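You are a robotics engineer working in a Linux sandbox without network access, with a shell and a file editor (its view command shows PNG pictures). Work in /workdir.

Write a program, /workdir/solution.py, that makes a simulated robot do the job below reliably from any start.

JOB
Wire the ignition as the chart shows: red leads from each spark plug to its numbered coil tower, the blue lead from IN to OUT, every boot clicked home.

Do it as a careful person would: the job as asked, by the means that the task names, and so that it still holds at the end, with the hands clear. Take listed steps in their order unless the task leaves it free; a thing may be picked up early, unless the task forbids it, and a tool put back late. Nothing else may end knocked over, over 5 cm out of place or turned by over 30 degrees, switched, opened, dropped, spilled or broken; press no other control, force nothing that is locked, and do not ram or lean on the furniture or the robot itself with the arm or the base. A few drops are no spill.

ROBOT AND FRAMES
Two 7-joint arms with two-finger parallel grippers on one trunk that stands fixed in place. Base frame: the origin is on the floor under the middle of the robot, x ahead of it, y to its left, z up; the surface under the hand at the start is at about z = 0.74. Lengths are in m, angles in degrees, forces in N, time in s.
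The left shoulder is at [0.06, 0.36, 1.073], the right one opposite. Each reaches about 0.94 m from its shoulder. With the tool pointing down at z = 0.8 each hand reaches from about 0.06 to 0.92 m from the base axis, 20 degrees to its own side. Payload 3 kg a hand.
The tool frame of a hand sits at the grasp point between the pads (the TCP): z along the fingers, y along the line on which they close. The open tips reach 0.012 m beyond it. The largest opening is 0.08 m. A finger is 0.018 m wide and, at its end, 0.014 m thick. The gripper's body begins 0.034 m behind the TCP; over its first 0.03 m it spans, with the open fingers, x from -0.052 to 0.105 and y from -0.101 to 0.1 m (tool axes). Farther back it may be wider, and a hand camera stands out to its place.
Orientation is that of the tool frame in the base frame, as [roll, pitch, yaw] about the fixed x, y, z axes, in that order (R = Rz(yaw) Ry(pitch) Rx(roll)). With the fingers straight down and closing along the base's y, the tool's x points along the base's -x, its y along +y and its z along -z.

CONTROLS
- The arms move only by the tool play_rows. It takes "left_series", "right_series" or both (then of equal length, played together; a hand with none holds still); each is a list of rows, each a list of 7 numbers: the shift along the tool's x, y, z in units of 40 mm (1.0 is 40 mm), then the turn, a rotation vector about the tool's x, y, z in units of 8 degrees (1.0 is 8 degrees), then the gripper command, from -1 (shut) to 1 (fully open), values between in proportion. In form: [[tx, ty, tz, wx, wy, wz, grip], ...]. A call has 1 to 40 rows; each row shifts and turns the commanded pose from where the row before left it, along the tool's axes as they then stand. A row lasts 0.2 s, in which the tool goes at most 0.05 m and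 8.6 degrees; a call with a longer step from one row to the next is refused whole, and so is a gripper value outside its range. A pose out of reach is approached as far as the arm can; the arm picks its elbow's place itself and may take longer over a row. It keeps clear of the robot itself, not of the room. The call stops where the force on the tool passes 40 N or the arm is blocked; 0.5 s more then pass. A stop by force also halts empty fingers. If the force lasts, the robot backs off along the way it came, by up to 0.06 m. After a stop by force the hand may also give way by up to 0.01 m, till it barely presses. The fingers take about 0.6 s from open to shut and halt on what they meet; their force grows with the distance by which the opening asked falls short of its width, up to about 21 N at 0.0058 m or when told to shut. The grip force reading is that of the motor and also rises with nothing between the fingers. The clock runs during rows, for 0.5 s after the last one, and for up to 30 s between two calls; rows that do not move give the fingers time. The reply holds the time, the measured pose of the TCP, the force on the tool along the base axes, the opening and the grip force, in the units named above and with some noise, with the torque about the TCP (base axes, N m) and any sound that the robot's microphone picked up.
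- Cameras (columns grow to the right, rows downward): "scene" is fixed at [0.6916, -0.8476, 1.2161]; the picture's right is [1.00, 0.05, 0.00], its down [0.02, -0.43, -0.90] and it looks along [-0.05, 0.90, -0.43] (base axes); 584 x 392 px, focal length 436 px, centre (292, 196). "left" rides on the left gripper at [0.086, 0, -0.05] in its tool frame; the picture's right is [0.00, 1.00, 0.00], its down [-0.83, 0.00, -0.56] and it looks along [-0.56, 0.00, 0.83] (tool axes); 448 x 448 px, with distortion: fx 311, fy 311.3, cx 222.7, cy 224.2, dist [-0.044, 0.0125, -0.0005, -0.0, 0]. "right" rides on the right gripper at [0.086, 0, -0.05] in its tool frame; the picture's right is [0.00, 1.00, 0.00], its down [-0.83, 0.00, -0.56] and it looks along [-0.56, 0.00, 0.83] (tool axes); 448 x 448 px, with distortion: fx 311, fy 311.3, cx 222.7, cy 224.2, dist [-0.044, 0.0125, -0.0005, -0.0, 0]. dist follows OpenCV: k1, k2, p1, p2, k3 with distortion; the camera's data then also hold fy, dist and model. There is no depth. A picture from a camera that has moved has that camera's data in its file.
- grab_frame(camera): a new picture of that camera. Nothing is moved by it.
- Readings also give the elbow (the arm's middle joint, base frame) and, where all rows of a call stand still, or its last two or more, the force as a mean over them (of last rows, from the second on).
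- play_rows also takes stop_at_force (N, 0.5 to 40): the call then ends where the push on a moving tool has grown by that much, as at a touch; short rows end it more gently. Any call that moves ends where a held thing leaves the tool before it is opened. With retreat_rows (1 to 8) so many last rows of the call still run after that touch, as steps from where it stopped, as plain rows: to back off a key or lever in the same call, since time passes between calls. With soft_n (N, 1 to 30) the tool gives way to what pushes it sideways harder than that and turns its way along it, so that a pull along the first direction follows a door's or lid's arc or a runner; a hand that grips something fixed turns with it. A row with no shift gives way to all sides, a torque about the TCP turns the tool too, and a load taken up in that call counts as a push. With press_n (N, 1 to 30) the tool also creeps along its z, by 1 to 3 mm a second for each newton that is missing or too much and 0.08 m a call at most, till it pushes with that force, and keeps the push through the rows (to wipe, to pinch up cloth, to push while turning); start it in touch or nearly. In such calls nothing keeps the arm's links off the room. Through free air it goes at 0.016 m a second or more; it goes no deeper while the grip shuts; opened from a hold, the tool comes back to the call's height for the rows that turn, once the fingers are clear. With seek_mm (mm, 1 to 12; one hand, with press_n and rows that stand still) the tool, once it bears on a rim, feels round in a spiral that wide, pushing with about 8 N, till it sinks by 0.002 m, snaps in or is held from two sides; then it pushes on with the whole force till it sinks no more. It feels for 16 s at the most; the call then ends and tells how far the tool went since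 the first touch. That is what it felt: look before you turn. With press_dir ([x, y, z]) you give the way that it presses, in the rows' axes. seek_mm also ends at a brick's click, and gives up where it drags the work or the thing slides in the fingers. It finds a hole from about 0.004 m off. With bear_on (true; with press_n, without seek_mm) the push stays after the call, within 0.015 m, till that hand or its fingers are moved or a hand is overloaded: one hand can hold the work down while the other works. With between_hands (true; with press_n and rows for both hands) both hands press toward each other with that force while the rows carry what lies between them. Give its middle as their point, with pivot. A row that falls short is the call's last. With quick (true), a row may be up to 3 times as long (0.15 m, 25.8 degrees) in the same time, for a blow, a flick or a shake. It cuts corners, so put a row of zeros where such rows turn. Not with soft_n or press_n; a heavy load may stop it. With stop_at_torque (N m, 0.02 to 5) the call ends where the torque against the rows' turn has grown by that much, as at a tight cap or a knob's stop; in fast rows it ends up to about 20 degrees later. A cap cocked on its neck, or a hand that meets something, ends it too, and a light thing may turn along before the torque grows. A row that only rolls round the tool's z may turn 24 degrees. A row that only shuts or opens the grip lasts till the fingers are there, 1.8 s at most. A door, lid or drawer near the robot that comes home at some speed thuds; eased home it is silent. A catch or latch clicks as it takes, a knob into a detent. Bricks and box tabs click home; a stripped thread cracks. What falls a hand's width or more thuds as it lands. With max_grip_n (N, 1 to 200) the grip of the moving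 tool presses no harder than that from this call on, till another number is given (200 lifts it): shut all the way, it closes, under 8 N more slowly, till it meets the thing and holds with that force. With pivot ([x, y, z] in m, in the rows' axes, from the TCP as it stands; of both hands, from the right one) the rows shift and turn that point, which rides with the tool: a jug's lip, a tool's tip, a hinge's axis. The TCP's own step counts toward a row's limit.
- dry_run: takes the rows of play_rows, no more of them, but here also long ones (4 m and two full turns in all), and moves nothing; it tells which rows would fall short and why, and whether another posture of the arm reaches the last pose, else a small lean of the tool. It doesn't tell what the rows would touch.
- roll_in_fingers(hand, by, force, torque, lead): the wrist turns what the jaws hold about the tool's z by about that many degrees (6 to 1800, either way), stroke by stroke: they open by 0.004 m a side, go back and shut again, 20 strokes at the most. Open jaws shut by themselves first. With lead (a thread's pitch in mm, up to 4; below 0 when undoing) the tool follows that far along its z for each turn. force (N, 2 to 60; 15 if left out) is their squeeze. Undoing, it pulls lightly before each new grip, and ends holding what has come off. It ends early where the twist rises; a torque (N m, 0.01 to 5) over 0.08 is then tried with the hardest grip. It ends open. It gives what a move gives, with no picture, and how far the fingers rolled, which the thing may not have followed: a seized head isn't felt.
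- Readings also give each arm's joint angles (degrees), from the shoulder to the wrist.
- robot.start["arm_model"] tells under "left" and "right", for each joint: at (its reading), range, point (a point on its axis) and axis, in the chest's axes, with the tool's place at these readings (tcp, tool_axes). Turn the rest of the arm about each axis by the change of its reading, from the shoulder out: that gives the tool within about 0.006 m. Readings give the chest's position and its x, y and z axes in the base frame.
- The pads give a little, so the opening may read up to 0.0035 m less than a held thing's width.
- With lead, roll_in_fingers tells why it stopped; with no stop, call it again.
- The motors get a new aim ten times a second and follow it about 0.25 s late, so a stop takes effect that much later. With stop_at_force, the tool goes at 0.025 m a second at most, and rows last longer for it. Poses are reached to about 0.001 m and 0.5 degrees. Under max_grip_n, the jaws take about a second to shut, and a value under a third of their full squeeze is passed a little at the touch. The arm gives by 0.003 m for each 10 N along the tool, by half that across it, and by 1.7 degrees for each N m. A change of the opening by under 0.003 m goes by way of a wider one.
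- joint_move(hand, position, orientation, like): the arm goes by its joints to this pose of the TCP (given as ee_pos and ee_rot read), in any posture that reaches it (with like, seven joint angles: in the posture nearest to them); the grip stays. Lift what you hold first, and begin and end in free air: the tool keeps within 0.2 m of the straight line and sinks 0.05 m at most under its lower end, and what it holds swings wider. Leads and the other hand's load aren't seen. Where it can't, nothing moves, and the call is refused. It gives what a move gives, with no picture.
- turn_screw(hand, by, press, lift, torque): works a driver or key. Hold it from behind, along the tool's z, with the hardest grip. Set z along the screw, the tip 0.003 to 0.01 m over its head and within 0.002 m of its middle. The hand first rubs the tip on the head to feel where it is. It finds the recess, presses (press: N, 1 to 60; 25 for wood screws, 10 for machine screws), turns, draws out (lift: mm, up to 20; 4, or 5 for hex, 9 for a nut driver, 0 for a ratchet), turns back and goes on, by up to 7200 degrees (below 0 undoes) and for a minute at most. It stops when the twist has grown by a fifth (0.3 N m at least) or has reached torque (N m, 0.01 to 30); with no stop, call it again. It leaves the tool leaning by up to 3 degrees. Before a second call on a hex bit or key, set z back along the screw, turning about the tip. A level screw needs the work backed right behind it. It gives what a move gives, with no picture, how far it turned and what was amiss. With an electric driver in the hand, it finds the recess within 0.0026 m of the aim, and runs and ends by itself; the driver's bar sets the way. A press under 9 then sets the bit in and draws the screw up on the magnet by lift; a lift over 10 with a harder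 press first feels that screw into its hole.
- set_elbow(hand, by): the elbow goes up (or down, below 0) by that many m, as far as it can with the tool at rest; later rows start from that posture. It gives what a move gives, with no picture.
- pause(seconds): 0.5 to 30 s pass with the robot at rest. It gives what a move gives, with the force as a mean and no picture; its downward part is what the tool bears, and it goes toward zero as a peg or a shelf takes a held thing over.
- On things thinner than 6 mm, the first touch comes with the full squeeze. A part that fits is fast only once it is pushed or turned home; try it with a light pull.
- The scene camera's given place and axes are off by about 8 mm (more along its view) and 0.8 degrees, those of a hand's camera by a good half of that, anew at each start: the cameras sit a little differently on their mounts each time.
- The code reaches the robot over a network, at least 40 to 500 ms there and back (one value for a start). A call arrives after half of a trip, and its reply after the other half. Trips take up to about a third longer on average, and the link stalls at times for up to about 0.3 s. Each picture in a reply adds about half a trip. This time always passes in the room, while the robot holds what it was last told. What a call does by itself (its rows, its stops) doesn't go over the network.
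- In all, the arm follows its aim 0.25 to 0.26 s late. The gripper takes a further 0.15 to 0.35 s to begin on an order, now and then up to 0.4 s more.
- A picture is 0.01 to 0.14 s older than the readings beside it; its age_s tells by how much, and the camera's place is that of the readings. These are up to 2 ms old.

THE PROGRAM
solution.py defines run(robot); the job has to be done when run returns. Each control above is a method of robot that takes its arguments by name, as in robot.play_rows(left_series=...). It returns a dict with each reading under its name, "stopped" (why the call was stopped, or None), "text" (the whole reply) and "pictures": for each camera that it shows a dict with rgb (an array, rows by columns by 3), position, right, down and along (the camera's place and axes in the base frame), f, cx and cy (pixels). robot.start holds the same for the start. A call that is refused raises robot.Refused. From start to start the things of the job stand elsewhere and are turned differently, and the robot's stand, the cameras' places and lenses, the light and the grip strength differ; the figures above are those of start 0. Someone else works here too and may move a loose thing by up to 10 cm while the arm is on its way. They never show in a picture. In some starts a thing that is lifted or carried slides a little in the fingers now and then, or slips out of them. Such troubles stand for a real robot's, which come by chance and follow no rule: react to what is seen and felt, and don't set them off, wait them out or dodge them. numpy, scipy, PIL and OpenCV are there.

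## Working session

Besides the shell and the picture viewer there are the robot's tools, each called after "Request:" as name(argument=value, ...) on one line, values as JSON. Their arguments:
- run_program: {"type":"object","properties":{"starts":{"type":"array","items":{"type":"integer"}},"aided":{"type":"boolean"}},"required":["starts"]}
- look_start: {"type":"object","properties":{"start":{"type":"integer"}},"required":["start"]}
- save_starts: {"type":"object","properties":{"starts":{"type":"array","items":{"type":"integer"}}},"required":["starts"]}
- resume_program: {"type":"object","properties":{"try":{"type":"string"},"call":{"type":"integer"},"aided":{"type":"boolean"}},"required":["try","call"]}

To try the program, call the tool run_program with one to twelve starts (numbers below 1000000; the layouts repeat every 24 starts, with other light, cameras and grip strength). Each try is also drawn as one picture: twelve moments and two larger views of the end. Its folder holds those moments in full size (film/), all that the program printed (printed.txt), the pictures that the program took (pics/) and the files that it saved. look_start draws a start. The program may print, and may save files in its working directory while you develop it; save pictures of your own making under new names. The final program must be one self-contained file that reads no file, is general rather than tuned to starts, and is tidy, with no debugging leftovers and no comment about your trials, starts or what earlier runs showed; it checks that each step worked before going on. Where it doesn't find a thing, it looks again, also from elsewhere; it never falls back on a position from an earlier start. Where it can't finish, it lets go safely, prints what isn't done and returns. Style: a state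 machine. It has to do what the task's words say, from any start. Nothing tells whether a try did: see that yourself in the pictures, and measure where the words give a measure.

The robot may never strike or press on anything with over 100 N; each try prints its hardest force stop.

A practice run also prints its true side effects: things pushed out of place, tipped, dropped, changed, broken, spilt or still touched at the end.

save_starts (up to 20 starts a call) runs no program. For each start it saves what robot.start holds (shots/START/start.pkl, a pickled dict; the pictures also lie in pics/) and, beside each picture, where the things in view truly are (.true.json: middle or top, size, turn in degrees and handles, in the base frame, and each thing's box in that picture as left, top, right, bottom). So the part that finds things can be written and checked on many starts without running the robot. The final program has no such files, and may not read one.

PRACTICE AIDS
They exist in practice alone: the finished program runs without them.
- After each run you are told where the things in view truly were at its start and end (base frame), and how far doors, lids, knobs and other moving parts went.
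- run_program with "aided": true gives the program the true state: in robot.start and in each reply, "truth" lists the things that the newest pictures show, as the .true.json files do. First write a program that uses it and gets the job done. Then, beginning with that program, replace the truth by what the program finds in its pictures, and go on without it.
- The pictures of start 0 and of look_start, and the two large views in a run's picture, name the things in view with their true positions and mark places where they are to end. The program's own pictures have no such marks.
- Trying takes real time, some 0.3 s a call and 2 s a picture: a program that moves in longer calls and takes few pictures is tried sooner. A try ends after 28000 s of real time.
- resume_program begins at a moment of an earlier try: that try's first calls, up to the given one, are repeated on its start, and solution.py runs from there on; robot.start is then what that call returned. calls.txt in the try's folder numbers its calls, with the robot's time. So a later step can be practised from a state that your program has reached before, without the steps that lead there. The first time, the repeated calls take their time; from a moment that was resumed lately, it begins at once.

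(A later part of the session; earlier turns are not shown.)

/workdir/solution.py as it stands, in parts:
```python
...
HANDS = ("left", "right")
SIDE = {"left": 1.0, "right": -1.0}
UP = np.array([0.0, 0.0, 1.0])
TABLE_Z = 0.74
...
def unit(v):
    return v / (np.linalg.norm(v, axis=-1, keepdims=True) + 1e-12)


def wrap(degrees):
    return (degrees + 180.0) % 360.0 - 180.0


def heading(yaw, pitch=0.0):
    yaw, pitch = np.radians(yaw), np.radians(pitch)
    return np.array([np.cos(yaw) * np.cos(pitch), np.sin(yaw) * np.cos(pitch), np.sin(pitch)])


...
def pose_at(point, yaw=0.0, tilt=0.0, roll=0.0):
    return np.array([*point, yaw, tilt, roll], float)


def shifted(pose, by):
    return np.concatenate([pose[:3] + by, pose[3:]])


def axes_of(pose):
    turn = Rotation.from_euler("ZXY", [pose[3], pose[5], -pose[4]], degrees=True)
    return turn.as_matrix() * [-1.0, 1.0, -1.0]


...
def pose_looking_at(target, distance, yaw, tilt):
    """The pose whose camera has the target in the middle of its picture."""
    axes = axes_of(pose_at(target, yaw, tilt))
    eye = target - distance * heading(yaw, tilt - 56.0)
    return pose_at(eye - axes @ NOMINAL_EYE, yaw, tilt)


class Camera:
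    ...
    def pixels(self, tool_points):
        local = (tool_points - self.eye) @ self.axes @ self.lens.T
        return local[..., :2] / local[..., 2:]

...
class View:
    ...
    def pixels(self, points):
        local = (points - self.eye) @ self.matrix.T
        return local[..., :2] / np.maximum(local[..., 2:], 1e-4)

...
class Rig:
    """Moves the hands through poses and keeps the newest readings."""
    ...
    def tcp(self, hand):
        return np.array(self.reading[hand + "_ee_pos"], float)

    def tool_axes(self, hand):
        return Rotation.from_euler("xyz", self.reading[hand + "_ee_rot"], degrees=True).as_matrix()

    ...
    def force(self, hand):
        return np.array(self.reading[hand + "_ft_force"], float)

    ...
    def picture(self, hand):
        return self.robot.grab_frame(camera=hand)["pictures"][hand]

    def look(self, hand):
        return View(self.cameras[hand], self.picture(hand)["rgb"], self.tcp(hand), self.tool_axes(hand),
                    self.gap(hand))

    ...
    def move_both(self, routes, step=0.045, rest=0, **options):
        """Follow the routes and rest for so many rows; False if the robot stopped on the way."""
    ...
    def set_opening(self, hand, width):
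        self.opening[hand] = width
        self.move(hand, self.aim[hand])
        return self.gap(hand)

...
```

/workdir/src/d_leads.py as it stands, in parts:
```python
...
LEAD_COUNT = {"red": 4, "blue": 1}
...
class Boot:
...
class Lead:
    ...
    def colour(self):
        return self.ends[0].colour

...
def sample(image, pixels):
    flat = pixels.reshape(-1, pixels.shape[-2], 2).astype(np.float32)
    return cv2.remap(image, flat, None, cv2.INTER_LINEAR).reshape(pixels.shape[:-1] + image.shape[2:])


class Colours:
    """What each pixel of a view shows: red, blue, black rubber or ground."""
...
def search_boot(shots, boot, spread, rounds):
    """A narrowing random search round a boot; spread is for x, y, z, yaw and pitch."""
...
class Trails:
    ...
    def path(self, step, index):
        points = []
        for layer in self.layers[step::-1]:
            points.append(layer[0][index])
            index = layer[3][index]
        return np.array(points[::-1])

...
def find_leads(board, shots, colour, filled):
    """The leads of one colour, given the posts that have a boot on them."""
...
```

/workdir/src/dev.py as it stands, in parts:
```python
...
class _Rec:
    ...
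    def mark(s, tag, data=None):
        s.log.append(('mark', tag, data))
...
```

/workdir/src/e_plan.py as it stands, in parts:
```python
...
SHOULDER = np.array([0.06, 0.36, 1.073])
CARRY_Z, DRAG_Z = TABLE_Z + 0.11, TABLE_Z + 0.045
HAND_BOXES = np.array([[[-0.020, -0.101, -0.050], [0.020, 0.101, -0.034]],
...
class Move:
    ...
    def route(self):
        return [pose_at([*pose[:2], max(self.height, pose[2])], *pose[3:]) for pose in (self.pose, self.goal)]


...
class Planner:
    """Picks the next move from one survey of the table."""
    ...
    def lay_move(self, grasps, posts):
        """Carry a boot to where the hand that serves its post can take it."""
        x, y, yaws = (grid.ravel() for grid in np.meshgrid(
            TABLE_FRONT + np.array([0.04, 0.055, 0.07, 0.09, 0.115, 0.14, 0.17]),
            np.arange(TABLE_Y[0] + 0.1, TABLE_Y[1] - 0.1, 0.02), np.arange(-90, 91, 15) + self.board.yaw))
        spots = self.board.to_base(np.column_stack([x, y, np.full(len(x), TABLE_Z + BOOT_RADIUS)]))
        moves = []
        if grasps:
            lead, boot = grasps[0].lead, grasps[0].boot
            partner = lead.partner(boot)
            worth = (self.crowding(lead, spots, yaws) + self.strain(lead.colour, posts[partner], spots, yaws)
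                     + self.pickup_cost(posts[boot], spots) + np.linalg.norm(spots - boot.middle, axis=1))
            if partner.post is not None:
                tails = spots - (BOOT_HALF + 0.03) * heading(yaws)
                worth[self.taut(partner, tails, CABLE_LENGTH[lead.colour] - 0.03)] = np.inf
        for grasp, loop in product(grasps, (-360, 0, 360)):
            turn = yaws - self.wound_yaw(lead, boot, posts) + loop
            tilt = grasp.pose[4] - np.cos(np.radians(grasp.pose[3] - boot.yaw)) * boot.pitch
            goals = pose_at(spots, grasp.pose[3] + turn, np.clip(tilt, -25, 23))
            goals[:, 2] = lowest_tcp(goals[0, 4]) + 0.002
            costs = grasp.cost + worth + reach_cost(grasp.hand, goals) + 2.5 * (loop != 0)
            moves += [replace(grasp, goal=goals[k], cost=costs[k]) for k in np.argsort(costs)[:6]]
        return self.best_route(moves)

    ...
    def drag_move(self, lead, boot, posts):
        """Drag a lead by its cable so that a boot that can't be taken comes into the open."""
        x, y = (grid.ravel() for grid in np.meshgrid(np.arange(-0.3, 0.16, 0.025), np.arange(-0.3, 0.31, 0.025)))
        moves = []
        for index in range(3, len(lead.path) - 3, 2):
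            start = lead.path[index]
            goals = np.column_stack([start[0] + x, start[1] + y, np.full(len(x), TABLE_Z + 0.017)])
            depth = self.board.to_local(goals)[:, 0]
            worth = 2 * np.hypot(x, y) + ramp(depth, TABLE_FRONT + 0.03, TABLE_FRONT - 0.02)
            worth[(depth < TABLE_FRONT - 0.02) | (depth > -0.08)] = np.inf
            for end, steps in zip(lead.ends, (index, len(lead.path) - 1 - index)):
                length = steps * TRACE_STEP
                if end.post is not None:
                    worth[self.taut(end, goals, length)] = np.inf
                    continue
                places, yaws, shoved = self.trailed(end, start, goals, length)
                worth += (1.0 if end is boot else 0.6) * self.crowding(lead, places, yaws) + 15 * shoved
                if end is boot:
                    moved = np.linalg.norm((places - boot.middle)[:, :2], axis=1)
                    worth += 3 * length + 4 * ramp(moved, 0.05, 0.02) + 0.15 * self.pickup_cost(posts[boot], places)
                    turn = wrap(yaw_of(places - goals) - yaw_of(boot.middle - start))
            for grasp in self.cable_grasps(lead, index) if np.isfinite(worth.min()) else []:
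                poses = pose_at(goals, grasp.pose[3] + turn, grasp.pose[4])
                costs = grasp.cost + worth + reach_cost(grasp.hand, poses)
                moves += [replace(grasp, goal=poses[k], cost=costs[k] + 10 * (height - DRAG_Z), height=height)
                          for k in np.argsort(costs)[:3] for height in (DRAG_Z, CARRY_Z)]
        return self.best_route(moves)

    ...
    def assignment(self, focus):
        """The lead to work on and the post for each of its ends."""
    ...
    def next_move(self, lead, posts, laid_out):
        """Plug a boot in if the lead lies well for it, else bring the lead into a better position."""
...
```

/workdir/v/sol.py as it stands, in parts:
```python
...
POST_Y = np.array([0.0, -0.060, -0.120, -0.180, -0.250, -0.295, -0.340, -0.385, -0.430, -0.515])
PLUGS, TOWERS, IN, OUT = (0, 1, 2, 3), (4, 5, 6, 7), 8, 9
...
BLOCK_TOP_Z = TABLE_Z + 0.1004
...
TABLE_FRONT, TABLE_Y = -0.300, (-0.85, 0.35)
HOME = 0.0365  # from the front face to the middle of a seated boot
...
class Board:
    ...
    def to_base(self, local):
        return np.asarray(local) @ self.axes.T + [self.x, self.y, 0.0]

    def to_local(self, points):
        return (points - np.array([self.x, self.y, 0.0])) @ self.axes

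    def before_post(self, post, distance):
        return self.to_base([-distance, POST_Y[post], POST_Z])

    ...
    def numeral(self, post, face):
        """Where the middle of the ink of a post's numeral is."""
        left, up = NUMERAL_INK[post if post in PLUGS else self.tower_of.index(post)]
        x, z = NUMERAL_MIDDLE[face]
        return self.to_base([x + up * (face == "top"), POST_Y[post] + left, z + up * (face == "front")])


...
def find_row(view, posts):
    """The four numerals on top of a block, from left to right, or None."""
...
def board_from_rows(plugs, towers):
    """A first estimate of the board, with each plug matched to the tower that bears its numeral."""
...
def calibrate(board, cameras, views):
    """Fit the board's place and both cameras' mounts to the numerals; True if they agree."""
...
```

View /workdir/v/a.png

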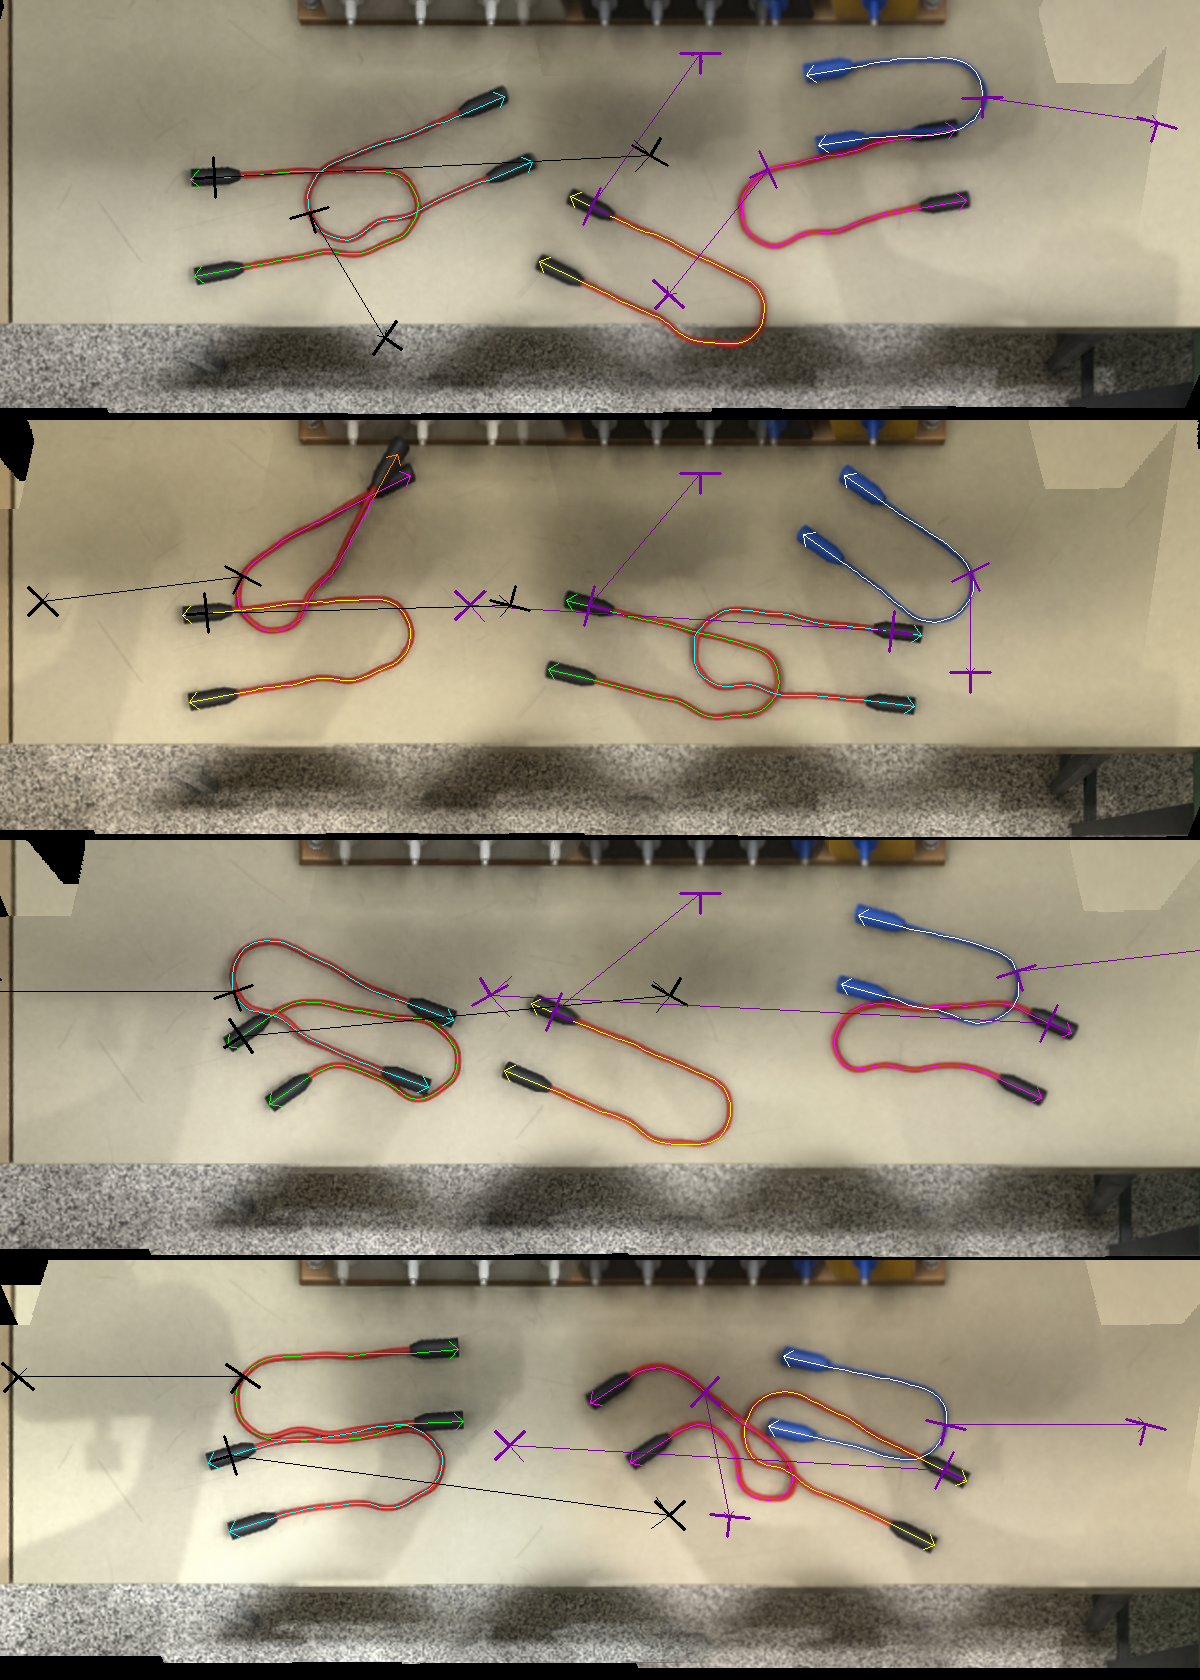

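```bash
cd /workdir && python - <<'E'
s=open('src/e_plan.py').read()
s=s.replace('''            depth = self.board.to_local(goals)[:, 0]
''','''            depth, aside, _ = self.board.to_local(goals).T
''').replace('''            worth[(depth < TABLE_FRONT - 0.02) | (depth > -0.08)] = np.inf
''','''            worth[(depth < TABLE_FRONT - 0.02) | (depth > -0.08) | (aside < WORK_Y[0]) | (aside > WORK_Y[1])] = np.inf
''').replace('np.arange(TABLE_Y[0] + 0.1, TABLE_Y[1] - 0.1, 0.02)','np.arange(*WORK_Y, 0.02)').replace('CARRY_Z, DRAG_Z =','WORK_Y = (TABLE_Y[0] + 0.09, TABLE_Y[1] - 0.09)\nCARRY_Z, DRAG_Z =')
open('src/e_plan.py','w').write(s)
E
cat > src/g_job.py <<'E'


# ----------------------------------------------------------------------------- the job

CLEAR_Z = TABLE_Z + 0.15
HOVER = 0.06
STAND_OFF = HOME + 0.028  # the mouth is then clear of the post's tip
MOST_MOVES = 60


class State(Enum):
    FIND_BOARD = auto()
    SURVEY = auto()
    PLAN = auto()
    APPROACH = auto()
    GRASP = auto()
    LAY_DOWN = auto()
    CARRY = auto()
    INSERT = auto()
    PUSH = auto()
    PUSH_FROM_BEHIND = auto()
    LET_GO = auto()
    FINISH = auto()
    DONE = auto()


class Job:
    """One method for each state; each returns the next state."""

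    def __init__(self, robot):
        self.rig = Rig(robot)
        self.board = None
        self.leads = []
        self.filled, self.clicked = set(), set()
        self.setbacks = []  # places where a grasp failed
        self.focus = None  # the pair of posts in work, and where its lead was last held
        self.laid_out = False
        self.moves_made = 0
        self.move = None
        self.held = None  # the boot between the fingers, in the tool's frame

    def park(self, *hands):
        for hand in hands:
            self.rig.opening[hand] = 0.08
        self.rig.move_both({hand: [pose_at([0.47, 0.46 * SIDE[hand], 1.02])] for hand in hands})

    def look_at(self, hand, target, distance, yaw, tilt):
        self.rig.move(hand, pose_looking_at(target, distance, yaw * SIDE[hand], tilt), rest=2)
        return self.rig.look(hand)

    def find_board(self):
        MARK('board')
        views, rows = [], {}
        for hand, other, posts in (("right", "left", TOWERS), ("left", "right", PLUGS)):
            self.park(other)
            for x, y in product((0.83, 0.73), (0.12, 0.22, 0.0)):
                views.append(self.look_at(hand, np.array([x, y * SIDE[hand], BLOCK_TOP_Z]), 0.26, 0, 0))
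                rows[hand] = find_row(views[-1], posts)
                if rows[hand]:
                    break
            else:
                return State.FINISH
            middle = np.mean([numeral.point for numeral in rows[hand]], axis=0) - [0.012, 0, 0]
            views += [self.look_at(hand, middle, *angle) for angle in ((0.23, -40, 12), (0.21, 0, 30), (0.23, 35, 14))]
        board = board_from_rows(rows["left"], rows["right"])
        if not (board and calibrate(board, list(self.rig.cameras.values()), views)):
            return State.FINISH
        self.board = board
        MARK('calibrated', dict(board=(board.x, board.y, board.yaw, board.tower_of), **{h: c.correction for h, c in self.rig.cameras.items()}))
        return State.SURVEY

    def survey(self):
        MARK('survey', sorted(self.filled))
        rig = self.rig
        stations = [{hand: pose_looking_at(self.board.to_base([-0.155, y - 0.48 * (hand == "right"), TABLE_Z]),
                                           0.38, self.board.yaw, tilt) for hand in HANDS}
                    for y, tilt in ((0.17, -22), (0.05, 4), (-0.07, -22), (-0.19, 4))]
        if rig.tcp("left")[1] + rig.tcp("right")[1] < 0:
            stations.reverse()
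        shots = []
        for station in stations:
            rig.opening = dict.fromkeys(HANDS, 0.08)
            rig.move_both({hand: [pose] for hand, pose in station.items()}, rest=2)
            shots += [Colours(rig.look(hand), self.board) for hand in HANDS]
        self.leads = [lead for colour in LEAD_COUNT for lead in find_leads(self.board, shots, colour, self.filled)]
        MARK('leads', LEADS(self.leads))
        return State.PLAN

    def plan(self):
        if len(self.filled) == len(POST_Y) or self.moves_made >= MOST_MOVES:
            return State.FINISH
        self.moves_made += 1
        planner = Planner(self.board, self.leads, self.setbacks)
        lead, posts = planner.assignment(self.focus)
        if not lead:
            return State.FINISH
        pair = tuple(sorted(posts.values()))
        self.laid_out &= bool(self.focus) and self.focus[0] == pair
        self.move = planner.next_move(lead, posts, self.laid_out)
        MARK('move', MOVE(self.move))
        if not self.move:
            return State.FINISH
        self.focus = (pair, self.move.pose[:3])
        return State.APPROACH

    def approach(self):
        """Hover over the grasp and see that the thing is still there."""
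        rig, move = self.rig, self.move
        self.park(*set(HANDS) - {move.hand})
        rig.opening[move.hand] = move.opening
        hover = shifted(move.pose, HOVER * UP)
        if not rig.move(move.hand, pose_at([*hover[:2], max(CLEAR_Z, hover[2])], *hover[3:]), hover, rest=2):
            return self.setback("no way there")
        MARK('hover')
        shot = Colours(rig.look(move.hand), self.board)
        if move.boot:
            boot = search_boot([shot], move.boot, [0.002, 0.002, 0.0, 5.0, 0.0], 6)
            shift, turn, seen = boot.middle - move.boot.middle, wrap(boot.yaw - move.boot.yaw), boot.score > 0.45
            move.boot = boot
        else:
            (shift, seen), turn = cable_shift(shot, move.lead, move.pose), 0.0
        SAY('  hover', np.round(shift * 1e3, 1), round(turn), seen, move.boot and round(move.boot.score, 2))
        if not seen or np.linalg.norm(shift) > 0.008 or abs(turn) > 15:
            return self.setback("not where it was")
        move.pose = move.pose + pose_at(shift, turn)
        return State.GRASP

    def setback(self, reason):
        print(f"{self.move.hand} hand, {self.move.lead.colour} lead: {reason}; looking again")
        self.setbacks.append(self.move.pose[:3])
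        return State.LET_GO

    def holding(self):
        gap = self.rig.gap(self.move.hand)
        return 0.0145 < gap < 0.02 if self.move.boot else 0.0015 < gap < 0.01

    def grasp(self):
        rig, move = self.rig, self.move
        rig.move(move.hand, shifted(move.pose, 0.03 * UP), move.pose, step=0.005, rest=1, stop_at_force=6)
        SAY('  down', np.round((rig.pose(move.hand) - move.pose) * [1e3, 1e3, 1e3, 1, 1, 1], 1), rig.force(move.hand))
        if rig.tcp(move.hand)[2] > move.pose[2] + 0.0035:
            return self.setback("something is in the fingers' way")
        rig.set_opening(move.hand, 0.0)
        SAY('  gap', rig.gap(move.hand), rig.reading[move.hand + '_grasp_force'], rig.force(move.hand))
        if not self.holding():
            return self.setback("missed")
        self.setbacks.clear()
        if move.post is None:
            return State.LAY_DOWN
        axes = rig.tool_axes(move.hand)
        self.held = Boot(move.boot.colour, (move.boot.middle - rig.tcp(move.hand)) @ axes * [1, 0, 1],
                         unit(move.boot.axis @ axes * [1, 0, 1]))
        HELD(self, 'shut')
        return State.CARRY

    def lay_down(self):
        rig, move = self.rig, self.move
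        rig.move(move.hand, *move.route(), shifted(move.goal, 0.025 * UP), step=0.025)
        if not self.holding():
            return self.setback("it slipped out")
        here = rig.aim[move.hand]
        rig.move(move.hand, pose_at([*here[:2], move.goal[2]], *here[3:]), step=0.005, stop_at_force=4)
        self.focus, self.laid_out = (self.focus[0], rig.tcp(move.hand)), self.laid_out or bool(move.boot)
        return State.LET_GO

    def facing_post(self, distance):
        """The pose that holds the boot in line with its post, so far from the board."""
        facing = -np.sign(self.held.axis[0])
        pose = pose_at(np.zeros(3), self.move.goal[3], facing * self.held.pitch)
        return shifted(pose, self.board.before_post(self.move.post, distance) - axes_of(pose) @ self.held.middle)

    def distance_left(self):
        """How far the held boot is from home."""
        return (self.facing_post(HOME)[:3] - self.rig.tcp(self.move.hand)) @ heading(self.board.yaw)

    def carry(self):
        rig, move = self.rig, self.move
        move.goal = self.facing_post(STAND_OFF + 0.02)
        arrived = rig.move(move.hand, *move.route(), step=0.025)
        HELD(self, 'carried')
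        if not self.holding():
            return self.setback("it slipped out")
        return State.INSERT

    def insert(self):
        rig, move = self.rig, self.move
        rig.move(move.hand, self.facing_post(STAND_OFF + 0.005), self.facing_post(STAND_OFF), step=0.015, rest=2)
        HELD(self, 'pre')
        if not self.holding():
            return self.setback("it slipped out")
        SAY('  pre', np.round((rig.pose(move.hand) - rig.aim[move.hand]) * [1e3, 1e3, 1e3, 1, 1, 1], 1))
        rig.sounds.clear()
        rig.move(move.hand, self.facing_post(HOME), step=0.0015, stop_at_force=6)
        SAY('  in', round(self.distance_left() * 1e3, 1), rig.force(move.hand))
        if self.distance_left() > 0.009:
            HELD(self, 'rim')
            rig.move(move.hand, self.facing_post(STAND_OFF), step=0.005)
            move.pose = rig.aim[move.hand]
            move.goal = pose_at([*self.facing_post(0.16)[:2], TABLE_Z + 0.017], *move.pose[3:])
            print('rim')
            return State.LAY_DOWN
        self.filled.add(move.post)
        return State.PUSH

    def push(self):
        rig, move = self.rig, self.move
        rig.move(move.hand, self.facing_post(HOME - 0.010), step=0.001, stop_at_force=24)
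        SAY('  push', round(self.distance_left() * 1e3, 1), rig.force(move.hand), rig.sounds)
        rig.move(move.hand, rig.pose(move.hand), step=0.004)
        HELD(self, 'pushed')
        if "snap" in rig.sounds:
            self.clicked.add(move.post)
            return State.LET_GO
        return State.PUSH_FROM_BEHIND

    def push_from_behind(self):
        rig, move = self.rig, self.move
        rig.set_opening(move.hand, 0.024)
        behind = pose_at(self.board.before_post(move.post, HOME + 0.030) + 0.002 * UP, *rig.aim[move.hand][3:5])
        rig.move(move.hand, behind, step=0.01)
        rig.set_opening(move.hand, 0.0)
        SAY('  behind', rig.gap(move.hand), rig.force(move.hand))
        rig.move(move.hand, shifted(behind, 0.014 * heading(self.board.yaw)), step=0.001, stop_at_force=26)
        SAY('  push2', np.round((rig.tcp(move.hand) - behind[:3]) * 1e3, 1), rig.gap(move.hand), rig.force(move.hand), rig.sounds)
        rig.move(move.hand, rig.pose(move.hand), step=0.004)
        if "snap" in rig.sounds:
            self.clicked.add(move.post)
        return State.LET_GO

    def let_go(self):
        rig, hand = self.rig, self.move.hand
        if rig.opening[hand] == 0.0:
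            rig.set_opening(hand, max(rig.gap(hand) + 0.011, 0.02))
        here = rig.aim[hand]
        rig.move(hand, pose_at([*here[:2], max(CLEAR_Z, here[2])], *here[3:]), step=0.03)
        return State.SURVEY

    def finish(self):
        self.park(*HANDS)
        print('filled', sorted(self.filled), 'clicked', sorted(self.clicked), 'moves', self.moves_made)
        return State.DONE


def run(robot):
    job, state = Job(robot), State.FIND_BOARD
    while state is not State.DONE:
        state = getattr(job, state.name.lower())()
E
cat >> src/d_leads.py <<'E'


def cable_shift(shot, lead, pose):
    """How far to the side of its traced course the cable lies at a grasp, and whether it is seen there at all."""
    piece = lead.path[np.linalg.norm(lead.path - pose[:3], axis=1) < 0.016]
    shifts = np.outer(np.linspace(-0.009, 0.009, 37), heading(pose[3] + 90))
    cover = sample(shot.cable[lead.colour], shot.view.pixels(piece + shifts[:, None])).mean(axis=1)
    return cover ** 2 @ shifts / (cover @ cover + 1e-6), cover.max() > 0.7
E
cat >> src/dev.py <<'E'
def MARK(tag, data=None):
    REC.mark(tag, data)
def SAY(*a): print(*a)
def BOOT(b): return (b.colour, b.middle, b.axis, b.score, b.post)
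def LEADS(leads):
    print('S%d t=%.0f ' % (sum(e[1] == 'survey' for e in REC.log if e[0] == 'mark') - 1, [e for e in REC.log if e[0] != 'mark' and 't' in e[2]][-1][2]['t']) + ' '.join('%s[%s]c%.0f/m%.0f' % (l.colour[0], ','.join('P%d' % e.post if e.post is not None else '%.2f' % e.score for e in l.ends), l.cost, l.margin) for l in leads))
    return [([BOOT(e) for e in l.ends], l.path, l.cost, l.margin) for l in leads]
def MOVE(m):
    if m is None: print('NO MOVE'); return None
    f = lambda p: '(%.3f %.3f %.3f y%.0f t%.0f)' % tuple(p[:5])
    kind = 'PLUG%d' % m.post if m.post is not None else 'lay' if m.boot else 'drag'
    print('> %s %s %s %s op%.0f c%.1f -> %s' % (m.hand, m.lead.colour, kind, f(m.pose), m.opening * 1e3, m.cost, f(m.goal)))
    return dict(hand=m.hand, pose=m.pose.copy(), goal=m.goal.copy(), kind=kind)
def HELD(job, tag):
    MARK('held', (tag, BOOT(job.held)))
    rig, hand = job.rig, job.move.hand
    rig.picture(hand)
    T = [t for t in REC.truth or [] if 'boot' in t['name']]
    if T:
        t = min(T, key=lambda t: np.linalg.norm(rig.tcp(hand) - t['centre'])); R = rig.tool_axes(hand)
        print('   ', tag, 'true-held', np.round((t['centre'] - rig.tcp(hand) - R @ job.held.middle) * 1e3, 1), round(t['tilt'] - 90 - np.degrees(np.arcsin((R @ job.held.axis)[2]))))
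MOST_MOVES = 28
E
cat > build.py <<'E'
"""build.py [final]: concatenates src into solution.py"""
import glob,sys,re
s=''.join(open(f).read() for f in sorted(glob.glob('/workdir/src/[a-w]_*.py')))
if 'final' in sys.argv:
    s=''.join(l for l in s.splitlines(True) if not re.match(r'\s*(MARK|SAY|HELD)\(',l))
else:
    s+=''.join(open('/workdir/src/'+f).read() for f in sys.argv[1:])+open('/workdir/src/dev.py').read()
open('/workdir/solution.py','w').write(s); compile(s,'solution.py','exec'); print(len(s.splitlines()),'lines')
E
python build.py
```

```text
1341 lines
```

Request:
run_program(starts=[0,4,8,15], aided=true)

```text
start 0: the program ran to its end; ended at 575 s after 322 calls; force stops 0; side effects: ig lead3 a is still touched; picture: runs/008_start0/film.png
truly, at the start (base frame, m): red lead middle [0.638, 0.23, 0.748]; black lead boot middle [0.579, 0.347, 0.749], turned 11.0 degrees; black lead boot middle [0.673, 0.351, 0.75], turned 3.0 degrees; red lead middle [0.56, -0.119, 0.744]; black lead boot middle [0.579, 0.005, 0.749], turned -26.0 degrees; black lead boot middle [0.644, -0.026, 0.749], turned -25.0 degrees; red lead middle [0.656, -0.255, 0.744]; black lead boot middle [0.647, -0.377, 0.749], turned -171.0 degrees; black lead boot middle [0.718, -0.366, 0.749], turned -171.0 degrees; red lead middle [0.668, 0.18, 0.744]; black lead boot middle [0.68, 0.056, 0.749], turned -158.0 degrees; black lead boot middle [0.746, 0.084, 0.749], turned -157.0 degrees; blue lead middle [0.754, -0.362, 0.751]; blue lead boot middle [0.708, -0.275, 0.749], turned 10.0 degrees; blue lead boot middle [0.779, -0.263, 0.749], turned 10.0 degrees
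truly, at the end (base frame, m): red lead middle [0.638, 0.23, 0.748]; black lead boot middle [0.579, 0.347, 0.749], turned 11.0 degrees; black lead boot middle [0.673, 0.351, 0.75], turned 3.0 degrees; red lead middle [0.672, -0.031, 0.774]; black lead boot middle [0.788, 0.026, 0.795], turned -90.0 degrees; black lead boot middle [0.788, -0.089, 0.795], turned -90.0 degrees; red lead middle [0.338, -0.499, 0.892]; black lead boot middle [0.459, -0.501, 1.014], turned -90.0 degrees; black lead boot middle [0.369, -0.443, 0.712], turned 16.0 degrees; red lead middle [0.668, 0.18, 0.744]; black lead boot middle [0.68, 0.056, 0.749], turned -158.0 degrees; black lead boot middle [0.746, 0.084, 0.749], turned -157.0 degrees; blue lead middle [0.695, -0.26, 0.789]; blue lead boot middle [0.788, -0.224, 0.795], turned -90.0 degrees; blue lead boot middle [0.788, -0.309, 0.795], turned -90.0 degrees
9 -0.7 -0.4  0.  -0.4] [0.6 0.3 2.1]
  gap 0.0166 21.2 [1.3 1.9 2.1]
    shut true-held [-0.8  0.6  0.3] 0
    carried true-held [-0.8  0.9  0.2] 0
    pre true-held [-1.5  0.5  0.3] 0
  pre [ 0.4 -3.  -2.3 -0.3  0.  -0.3]
  in 9.8 [1.4 3.8 1.1]
    rim true-held [-1.3 -0.1  0.6] 0
rim
S7 t=361 r[0.95,0.93]c12/m9 r[P3,0.92]c13/m9 r[0.92,0.73]c14/m8 r[0.99,0.97]c19/m9 b[P8,P9]c12/m99
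> right red PLUG5 (0.714 -0.107 0.756 y-40 t23) op36 c0.2 -> (0.796 -0.089 0.795 y0 t23)
  hover [ 1.8 -0.7  0. ] 0 True 0.81
  down [-0.1 -2.2  0.1 -0.2  0.1 -0.3] [ 0.4 -0.1  0.4]
  gap 0.0173 20.6 [ 0.9 -0.9 -0.3]
    shut true-held [-1.5  1.   0.3] 0
    carried true-held [-1.7 -0.2  0.1] 0
    pre true-held [-0.7  0.2  1.1] 0
  pre [-0.4 -2.7 -1.1 -0.2 -0.2 -0. ]
  in 10.5 [0.4 2.7 0.7]
    rim true-held [-1.7  0.2  0.9] 0
rim
S8 t=410 r[0.97,0.94]c13/m9 r[P3,0.89]c14/m10 r[0.91,0.68]c15/m9 r[1.00,0.97]c20/m9 b[P8,P9]c11/m99
> right red PLUG5 (0.687 -0.104 0.755 y-49 t13) op36 c0.0 -> (0.796 -0.089 0.795 y0 t13)
  hover [0.9 0.1 0. ] 2 True 0.85
  down [ 0.2 -1.2 -0.3 -0.3  0.1 -0.2] [0.2 0.1 0.4]
  gap 0.0167 20.6 [-0.5 -0.4  0.6]
    shut true-held [-0.4  0.5  0.3] 0
    carried true-held [-0.4 -0.3 -0. ] 0
    pre true-held [-0.3  0.3 -0. ] 0
  pre [ 0.1 -1.8 -1.  -0.5 -0.1 -0.4]
  in 0.6 [-2.2  3.8 -1. ]
  push -0.7 [ 0.5  3.8 -0.7] ['snap']
    pushed true-held [-0.8  0.   0.4] 0
S9 t=459 r[0.97,0.94]c12/m9 r[P3,P5]c13/m27 r[0.93,0.87]c14/m9 r[0.98,0.94]c19/m9 b[P8,P9]c12/m99
> right red lay (0.707 -0.372 0.755 y-96 t8) op36 c0.7 -> (0.594 0.065 0.755 y75 t8)
  hover [ 1.6 -0.6  0. ] -1 True 0.87
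  down [ 0.2 -1.7 -0.8 -0.2 -0.2  0.6] [-0.2  0.3  0.1]
  gap 0.0174 21.1 [ 0.6  0.5 -0.8]
S10 t=503 r[P3,P5]c13/m22 r[0.95,0.93]c13/m9 r[0.93,0.88]c14/m10 r[0.92,0.88]c15/m9 b[P8,P9]c11/m99
> right red lay (0.633 -0.268 0.755 y-52 t0) op36 c3.8 -> (0.595 -0.195 0.754 y-75 t0)
  hover [0.  0.8 0. ] 1 True 0.87
  down [ 1.4 -0.7  2.3 -0.3  0.3  0.6] [1.2 0.4 1.2]
  gap 0.0078 20.8 [7.6 1.3 2.7]
right hand, red lead: missed; looking again
S11 t=542 r[0.94,0.92]c12/m9 r[0.92,0.84]c15/m9 r[P5,0.42]c22/m3 r[P3,0.00]c25/m3 b[P8,P9]c12/m99
> left red drag (0.598 -0.051 0.752 y-31 t0) op20 c10.0 -> (0.598 -0.051 0.757 y-31 t0)
  hover [1.6 2.7 0. ] 0 False None
left hand, red lead: not where it was; looking again
S12 t=564 r[0.95,0.93]c12/m7 r[P3,0.42]c13/m0 r[0.93,0.85]c14/m8 r[P5,0.00]c22/m0 b[P8,P9]c12/m99
NO MOVE
filled [3, 5, 8, 9] clicked [3, 5, 8, 9] moves 13
real 719 cpu 133

start 4: the program ran to its end; ended at 1331 s after 656 calls; force stops 0; side effects: none; picture: runs/008_start4/film.png
truly, at the start (base frame, m): red lead middle [0.645, 0.239, 0.744]; black lead boot middle [0.6, 0.327, 0.749], turned 35.0 degrees; black lead boot middle [0.659, 0.368, 0.749], turned 35.0 degrees; red lead middle [0.598, -0.035, 0.744]; black lead boot middle [0.612, 0.089, 0.749], turned -23.0 degrees; black lead boot middle [0.678, 0.061, 0.749], turned -23.0 degrees; red lead middle [0.655, -0.304, 0.745]; black lead boot middle [0.603, -0.404, 0.749], turned 155.0 degrees; black lead boot middle [0.668, -0.435, 0.749], turned 155.0 degrees; red lead middle [0.693, 0.306, 0.748]; black lead boot middle [0.611, 0.21, 0.749], turned 159.0 degrees; black lead boot middle [0.679, 0.184, 0.749], turned 159.0 degrees; blue lead middle [0.711, -0.347, 0.744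]; blue lead boot middle [0.7, -0.247, 0.749], turned -14.0 degrees; blue lead boot middle [0.77, -0.265, 0.749], turned -14.0 degrees
truly, at the end (base frame, m): red lead middle [0.622, 0.021, 0.759]; black lead boot middle [0.788, 0.006, 0.795], turned -90.0 degrees; red lead middle [0.672, 0.018, 0.777]; black lead boot middle [0.788, 0.076, 0.795], turned -90.0 degrees; black lead boot middle [0.788, -0.039, 0.795], turned -90.0 degrees; red lead middle [0.655, -0.304, 0.745]; black lead boot middle [0.603, -0.404, 0.749], turned 155.0 degrees; black lead boot middle [0.668, -0.435, 0.749], turned 155.0 degrees; red lead middle [0.69, 0.005, 0.778]; black lead boot middle [0.788, -0.129, 0.795], turned -90.0 degrees; black lead boot middle [0.788, 0.136, 0.795], turned -90.0 degrees; blue lead middle [0.711, -0.347, 0.744]; blue lead boot middle [0.7, -0.247, 0.749], turned -14.0 degrees; blue lead boot middle [0.77, -0.265, 0.749], turned -14.0 degrees
6  0.3]
  gap 0.0059 34.0 [ 0.6  0.4 -0.2]
S21 t=1052 r[P3,P5]c12/m11 r[P2,P7]c13/m11 r[0.97,0.95]c17/m9 r[P4,0.00]c28/m1 b[0.96,0.90]c19/m7
> left red drag (0.689 0.025 0.773 y-1 t0) op20 c9.0 -> (0.714 0.025 0.757 y1 t0)
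  hover [-0.  -0.2  0. ] 0 True None
  down [ 2.2 -2.   2.   0.2 -0.6 -0.1] [ 0.   0.2 -0.1]
  gap 0.0055 33.8 [-0.6  0.4 -0.9]
S22 t=1095 r[P3,P5]c11/m12 r[P2,P7]c12/m12 r[0.94,0.92]c18/m9 r[P4,0.00]c28/m0 b[0.94,0.90]c19/m7
> left red drag (0.689 0.026 0.771 y2 t0) op20 c9.5 -> (0.714 0.026 0.757 y3 t0)
  hover [ 0.  -0.6  0. ] 0 True None
  down [ 1.6 -3.   2.2  0.2 -0.5  0. ] [ 0.1 -1.1 -0.7]
  gap 0.0055 34.1 [ 0.  -0.5  0.6]
S23 t=1138 r[P3,P5]c11/m12 r[P2,P7]c13/m12 r[0.97,0.95]c18/m9 r[P4,0.00]c28/m0 b[0.95,0.91]c19/m8
> left red drag (0.693 0.026 0.769 y-1 t0) op20 c9.2 -> (0.718 0.026 0.757 y3 t0)
  hover [-0.  -0.5  0. ] 0 True None
  down [-3.2 -1.7  3.2 -0.2 -0.5 -0. ] [-0.2  0.6 -1. ]
  gap 0.0053 34.1 [-0.3  0.8  0.3]
S24 t=1180 r[P3,P5]c11/m13 r[P2,P7]c12/m13 r[0.98,0.96]c17/m9 r[P4,0.00]c27/m1 b[0.95,0.90]c18/m8
> left red drag (0.703 0.026 0.771 y6 t0) op20 c9.6 -> (0.728 0.026 0.757 y7 t0)
  hover [ 0.  -0.4  0. ] 0 True None
  down [-4.4  1.3 12.2  0.1 -0.5 -0.2] [-0.2 -0.6  0.4]
left hand, red lead: something is in the fingers' way; looking again
S25 t=1215 r[P3,P5]c11/m11 r[P2,P7]c13/m11 r[0.98,0.96]c17/m9 r[P4,0.00]c27/m1 b[0.94,0.76]c18/m8
> left red drag (0.684 0.026 0.771 y-2 t0) op20 c9.7 -> (0.684 0.026 0.757 y-2 t0)
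  hover [-0.  -0.1  0. ] 0 True None
  down [-5.   0.9 12.4  0.4 -0.5 -0.2] [-0.6 -0.3  1.7]
left hand, red lead: something is in the fingers' way; looking again
S26 t=1250 r[P3,P5]c11/m16 r[P2,P7]c13/m16 r[0.98,0.96]c17/m9 r[P4,0.00]c27/m1 b[0.93,0.89]c19/m8
> left red drag (0.685 0.026 0.773 y-1 t0) op20 c11.0 -> (0.710 0.026 0.757 y1 t0)
  hover [-0. -1.  0.] 0 True None
  down [-3.3  0.7 13.8  0.2 -0.6 -0.2] [0.9 0.2 0. ]
left hand, red lead: something is in the fingers' way; looking again
S27 t=1285 r[P3,P5]c11/m12 r[P2,P7]c12/m12 r[1.01,0.98]c18/m9 r[P4,0.00]c29/m0 b[0.91,0.88]c19/m8
> left red drag (0.668 0.027 0.776 y-7 t0) op20 c9.2 -> (0.668 0.002 0.757 y-33 t0)
  hover [-0.  -0.1  0. ] 0 True None
  down [-3.3  1.  13.4  0.2 -0.6  0. ] [0.4 0.  0.1]
left hand, red lead: something is in the fingers' way; looking again
S28 t=1320 r[P3,P5]c11/m14 r[P2,P7]c12/m14 r[0.97,0.95]c17/m9 r[P4,0.00]c28/m0 b[0.92,0.90]c19/m7
filled [2, 3, 4, 5, 7] clicked [2, 3, 4, 5, 7] moves 28
real 1315 cpu 297

start 8: the program ran to its end; ended at 321 s after 145 calls; force stops 0; side effects: none; picture: runs/008_start8/film.png
truly, at the start (base frame, m): red lead middle [0.642, 0.257, 0.744]; black lead boot middle [0.586, 0.363, 0.749], turned 17.0 degrees; black lead boot middle [0.655, 0.385, 0.749], turned 17.0 degrees; red lead middle [0.677, -0.109, 0.751]; black lead boot middle [0.661, -0.034, 0.749], turned 34.0 degrees; black lead boot middle [0.721, 0.006, 0.749], turned 33.0 degrees; red lead middle [0.662, -0.206, 0.744]; black lead boot middle [0.576, -0.296, 0.749], turned 153.0 degrees; black lead boot middle [0.64, -0.329, 0.749], turned 153.0 degrees; red lead middle [0.717, 0.298, 0.744]; black lead boot middle [0.689, 0.177, 0.749], turned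 -176.0 degrees; black lead boot middle [0.761, 0.181, 0.749], turned -176.0 degrees; blue lead middle [0.694, -0.274, 0.744]; blue lead boot middle [0.679, -0.175, 0.749], turned -12.0 degrees; blue lead boot middle [0.749, -0.189, 0.749], turned -12.0 degrees
truly, at the end (base frame, m): red lead middle [0.642, 0.257, 0.744]; black lead boot middle [0.586, 0.363, 0.749], turned 17.0 degrees; black lead boot middle [0.655, 0.385, 0.749], turned 17.0 degrees; red lead middle [0.514, 0.027, 0.717]; black lead boot middle [0.574, 0.044, 0.749], turned -84.0 degrees; black lead boot middle [0.629, -0.013, 0.756], turned -54.0 degrees; red lead middle [0.558, 0.015, 0.744]; black lead boot middle [0.602, -0.145, 0.749], turned -153.0 degrees; black lead boot middle [0.698, 0.095, 0.749], turned -77.0 degrees; red lead middle [0.717, 0.298, 0.744]; black lead boot middle [0.689, 0.177, 0.749], turned -176.0 degrees; black lead boot middle [0.761, 0.181, 0.749], turned -176.0 degrees; blue lead middle [0.694, -0.274, 0.744]; blue lead boot middle [0.679, -0.175, 0.749], turned -13.0 degrees; blue lead boot middle [0.749, -0.189, 0.749], turned -12.0 degrees
S0 t=52 r[0.99,0.98]c10/m6 r[0.98,0.96]c11/m6 r[1.01,0.99]c16/m9 r[1.00,0.97]c17/m9 b[0.95,0.93]c14/m8
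> right red drag (0.720 -0.086 0.754 y47 t14) op20 c1.7 -> (0.595 -0.111 0.757 y-8 t14)
  hover [ 0.1 -0.1  0. ] 0 True None
  down [ 0.  -0.9  0.1  0.2  0.   0.1] [-1.3 -0.7  0.6]
  gap 0.0057 31.2 [ 0.7 -0.4  0.1]
S1 t=101 r[0.98,0.98]c11/m6 r[0.97,0.96]c11/m7 r[0.93,0.88]c17/m9 r[1.02,1.00]c18/m9 b[0.98,0.96]c14/m9
> left red lay (0.631 -0.035 0.755 y-126 t-13) op36 c0.7 -> (0.695 0.096 0.756 y-165 t-13)
  hover [-0.9 -1.2  0. ] -2 True 0.88
  down [ 0.2 -0.2 -0.   0.3 -0.1  0. ] [ 0.6 -0.3  0.1]
  gap 0.017 30.6 [-1.   0.3  0.8]
S2 t=154 r[1.00,0.98]c15/m2 r[1.00,0.97]c16/m2 r[0.92,0.90]c17/m8 r[1.02,0.93]c18/m9 b[0.98,0.95]c14/m8
> right red PLUG5 (0.661 -0.015 0.755 y-13 t18) op36 c0.1 -> (0.796 -0.040 0.795 y-0 t18)
  hover [2.4 0.1 0. ] -3 True 0.78
  down [-0.2  0.7 -0.1  0.2  0.  -0.1] [0.1 0.2 0.8]
  gap 0.0173 31.1 [ 0.1 -0.4  0.7]
    shut true-held [-2.5  0.6  0.3] 0
    carried true-held [-1.9 -0.1 -0.1] 0
    pre true-held [-2.   0.4 -0.2] 0
  pre [-1.1  1.1  0.2  0.1  0.1  0.1]
  in 0.8 [-0.7 -0.3 -2. ]
  push -2.5 [-4.3 -2.2 -0.8] ['snap']
    pushed true-held [-2.6 -0.   0. ] 0
S3 t=210 r[0.99,0.99]c11/m6 r[0.97,0.96]c11/m2 r[P5,0.92]c17/m9 r[1.02,0.99]c18/m9 b[0.95,0.94]c14/m9
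> left red drag (0.660 0.061 0.753 y-71 t0) op20 c0.5 -> (0.585 0.061 0.757 y-75 t0)
  hover [-0.4 -0.1  0. ] 0 True None
  down [-0.4  0.5 -0.6 -0.  -0.1 -0. ] [-0.1  1.6  0.8]
  gap 0.0058 31.1 [0.6 0.4 0. ]
S4 t=257 r[1.00,0.99]c11/m9 r[0.98,0.96]c11/m10 r[P5,1.00]c39/m1 r[0.89,0.00]c39/m0 b[0.97,0.93]c14/m9
> right red lay (0.639 -0.328 0.755 y63 t-13) op36 c3.4 -> (0.695 0.096 0.756 y195 t-13)
  hover [ 0.9 -0.6  0. ] -2 True 0.85
  down [ 1.1  1.7 -0.6  0.3  0.4 -0.4] [0.1 0.5 0.2]
  gap 0.0175 31.5 [ 0.3  0.7 -0.1]
S5 t=309 r[1.00,0.99]c11/m6 r[0.99,0.97]c11/m9 r[0.97,0.91]c13/m9 r[P5,0.00]c58/m0 b[0.94,0.93]c13/m9
NO MOVE
filled [5] clicked [5] moves 6
real 334 cpu 67

start 15: the program ran to its end; ended at 1136 s after 586 calls; force stops 0; side effects: none; picture: runs/008_start15/film.png
truly, at the start (base frame, m): red lead middle [0.63, 0.238, 0.744]; black lead boot middle [0.573, 0.353, 0.749], turned 10.0 degrees; black lead boot middle [0.657, 0.359, 0.749], turned 6.0 degrees; red lead middle [0.601, -0.131, 0.746]; black lead boot middle [0.596, -0.006, 0.749], turned -14.0 degrees; black lead boot middle [0.665, -0.024, 0.749], turned -14.0 degrees; red lead middle [0.617, -0.209, 0.746]; black lead boot middle [0.567, -0.324, 0.749], turned 174.0 degrees; black lead boot middle [0.639, -0.331, 0.749], turned 173.0 degrees; red lead middle [0.709, 0.26, 0.749]; black lead boot middle [0.792, 0.177, 0.766], turned -122.0 degrees; black lead boot middle [0.785, 0.176, 0.749], turned -153.0 degrees; blue lead middle [0.698, -0.354, 0.744]; blue lead boot middle [0.723, -0.256, 0.749], turned -35.0 degrees; blue lead boot middle [0.781, -0.298, 0.749], turned -35.0 degrees
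truly, at the end (base frame, m): red lead middle [0.627, 0.238, 0.744]; black lead boot middle [0.573, 0.355, 0.749], turned 9.0 degrees; black lead boot middle [0.657, 0.359, 0.749], turned 5.0 degrees; red lead middle [0.673, -0.028, 0.774]; black lead boot middle [0.788, 0.026, 0.795], turned -90.0 degrees; black lead boot middle [0.788, -0.089, 0.795], turned -90.0 degrees; red lead middle [0.64, -0.216, 0.761]; black lead boot middle [0.788, -0.179, 0.795], turned -90.0 degrees; black lead boot middle [0.607, -0.087, 0.749], turned -13.0 degrees; red lead middle [0.709, 0.26, 0.749]; black lead boot middle [0.792, 0.177, 0.766], turned -122.0 degrees; black lead boot middle [0.785, 0.176, 0.749], turned -153.0 degrees; blue lead middle [0.696, -0.265, 0.782]; blue lead boot middle [0.788, -0.224, 0.795], turned -90.0 degrees; blue lead boot middle [0.788, -0.309, 0.795], turned -90.0 degrees
/m9 r[P7,0.95]c17/m9 r[0.66,0.00]c24/m0 b[P8,P9]c9/m99
> left red PLUG2 (0.590 -0.074 0.756 y-93 t-23) op23 c3.1 -> (0.796 0.085 0.795 y-180 t-23)
left hand, red lead: no way there; looking again
S20 t=861 r[P3,P5]c12/m99 r[0.95,0.94]c14/m9 r[P7,0.94]c17/m9 r[0.68,0.47]c22/m2 b[P8,P9]c10/m99
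> left red PLUG2 (0.590 -0.074 0.755 y-93 t-13) op23 c4.2 -> (0.796 0.085 0.795 y-180 t-13)
left hand, red lead: no way there; looking again
S21 t=890 r[P3,P5]c13/m37 r[0.98,0.96]c13/m9 r[P7,0.95]c17/m9 r[0.67,0.00]c24/m0 b[P8,P9]c10/m99
> right red drag (0.588 -0.117 0.752 y87 t0) op20 c0.4 -> (0.613 -0.167 0.757 y107 t0)
  hover [ 0.5 -0.   0. ] 0 True None
  down [ 2.3 -1.9  0.4 -0.1 -0.1 -0.2] [-0.1 -1.   1.2]
  gap 0.0055 23.9 [-0.7 -0.8  3. ]
S22 t=933 r[P3,P5]c11/m38 r[0.97,0.94]c14/m10 r[P7,0.91]c17/m9 r[0.68,0.00]c25/m0 b[P8,P9]c10/m99
> left red PLUG2 (0.605 -0.090 0.755 y-100 t-13) op36 c0.6 -> (0.796 0.085 0.795 y-180 t-13)
left hand, red lead: no way there; looking again
S23 t=960 r[P3,P5]c11/m36 r[0.97,0.95]c14/m10 r[P7,0.91]c17/m9 r[0.66,0.00]c23/m0 b[P8,P9]c10/m99
> left red PLUG2 (0.605 -0.088 0.755 y-99 t-13) op36 c1.6 -> (0.796 0.085 0.795 y-180 t-13)
left hand, red lead: no way there; looking again
S24 t=987 r[P3,P5]c11/m40 r[0.97,0.95]c14/m10 r[P7,0.91]c17/m9 r[0.67,0.00]c23/m0 b[P8,P9]c10/m99
> right red drag (0.597 -0.136 0.752 y82 t0) op20 c0.4 -> (0.597 -0.186 0.757 y88 t0)
  hover [ 0.7 -0.1  0. ] 0 True None
  down [ 3.5 -1.2  0.4 -0.2 -0.1 -0.4] [ 0.4 -0.4  0.5]
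  gap 0.0055 24.2 [-1.6 -1.4  3.6]
S25 t=1028 r[P3,P5]c12/m32 r[0.95,0.94]c14/m9 r[P7,0.98]c17/m9 r[0.67,0.00]c24/m0 b[P8,P9]c10/m99
> left red PLUG2 (0.594 -0.083 0.755 y-96 t-13) op36 c0.9 -> (0.796 0.085 0.795 y-180 t-13)
left hand, red lead: no way there; looking again
S26 t=1053 r[P3,P5]c12/m38 r[0.97,0.96]c14/m9 r[P7,0.96]c16/m9 r[0.68,0.00]c23/m0 b[P8,P9]c10/m99
> left red PLUG2 (0.595 -0.082 0.755 y-96 t-13) op36 c1.9 -> (0.796 0.085 0.795 y-180 t-13)
left hand, red lead: no way there; looking again
S27 t=1081 r[P3,P5]c11/m39 r[0.97,0.96]c14/m9 r[P7,0.99]c18/m9 r[0.68,0.00]c24/m0 b[P8,P9]c10/m99
> right red drag (0.591 -0.130 0.752 y88 t0) op20 c0.4 -> (0.616 -0.180 0.757 y109 t0)
  hover [ 0.1 -0.   0. ] 0 True None
  down [ 3.5 -1.8  0.4 -0.  -0.  -0.2] [-0.9 -0.8  2.2]
  gap 0.0057 24.5 [-2.2 -0.6  3. ]
S28 t=1123 r[P3,P5]c12/m37 r[0.98,0.96]c14/m9 r[P7,0.91]c16/m9 r[0.69,0.00]c24/m0 b[P8,P9]c10/m99
filled [3, 5, 7, 8, 9] clicked [3, 5, 7, 8, 9] moves 28
real 1124 cpu 280
```

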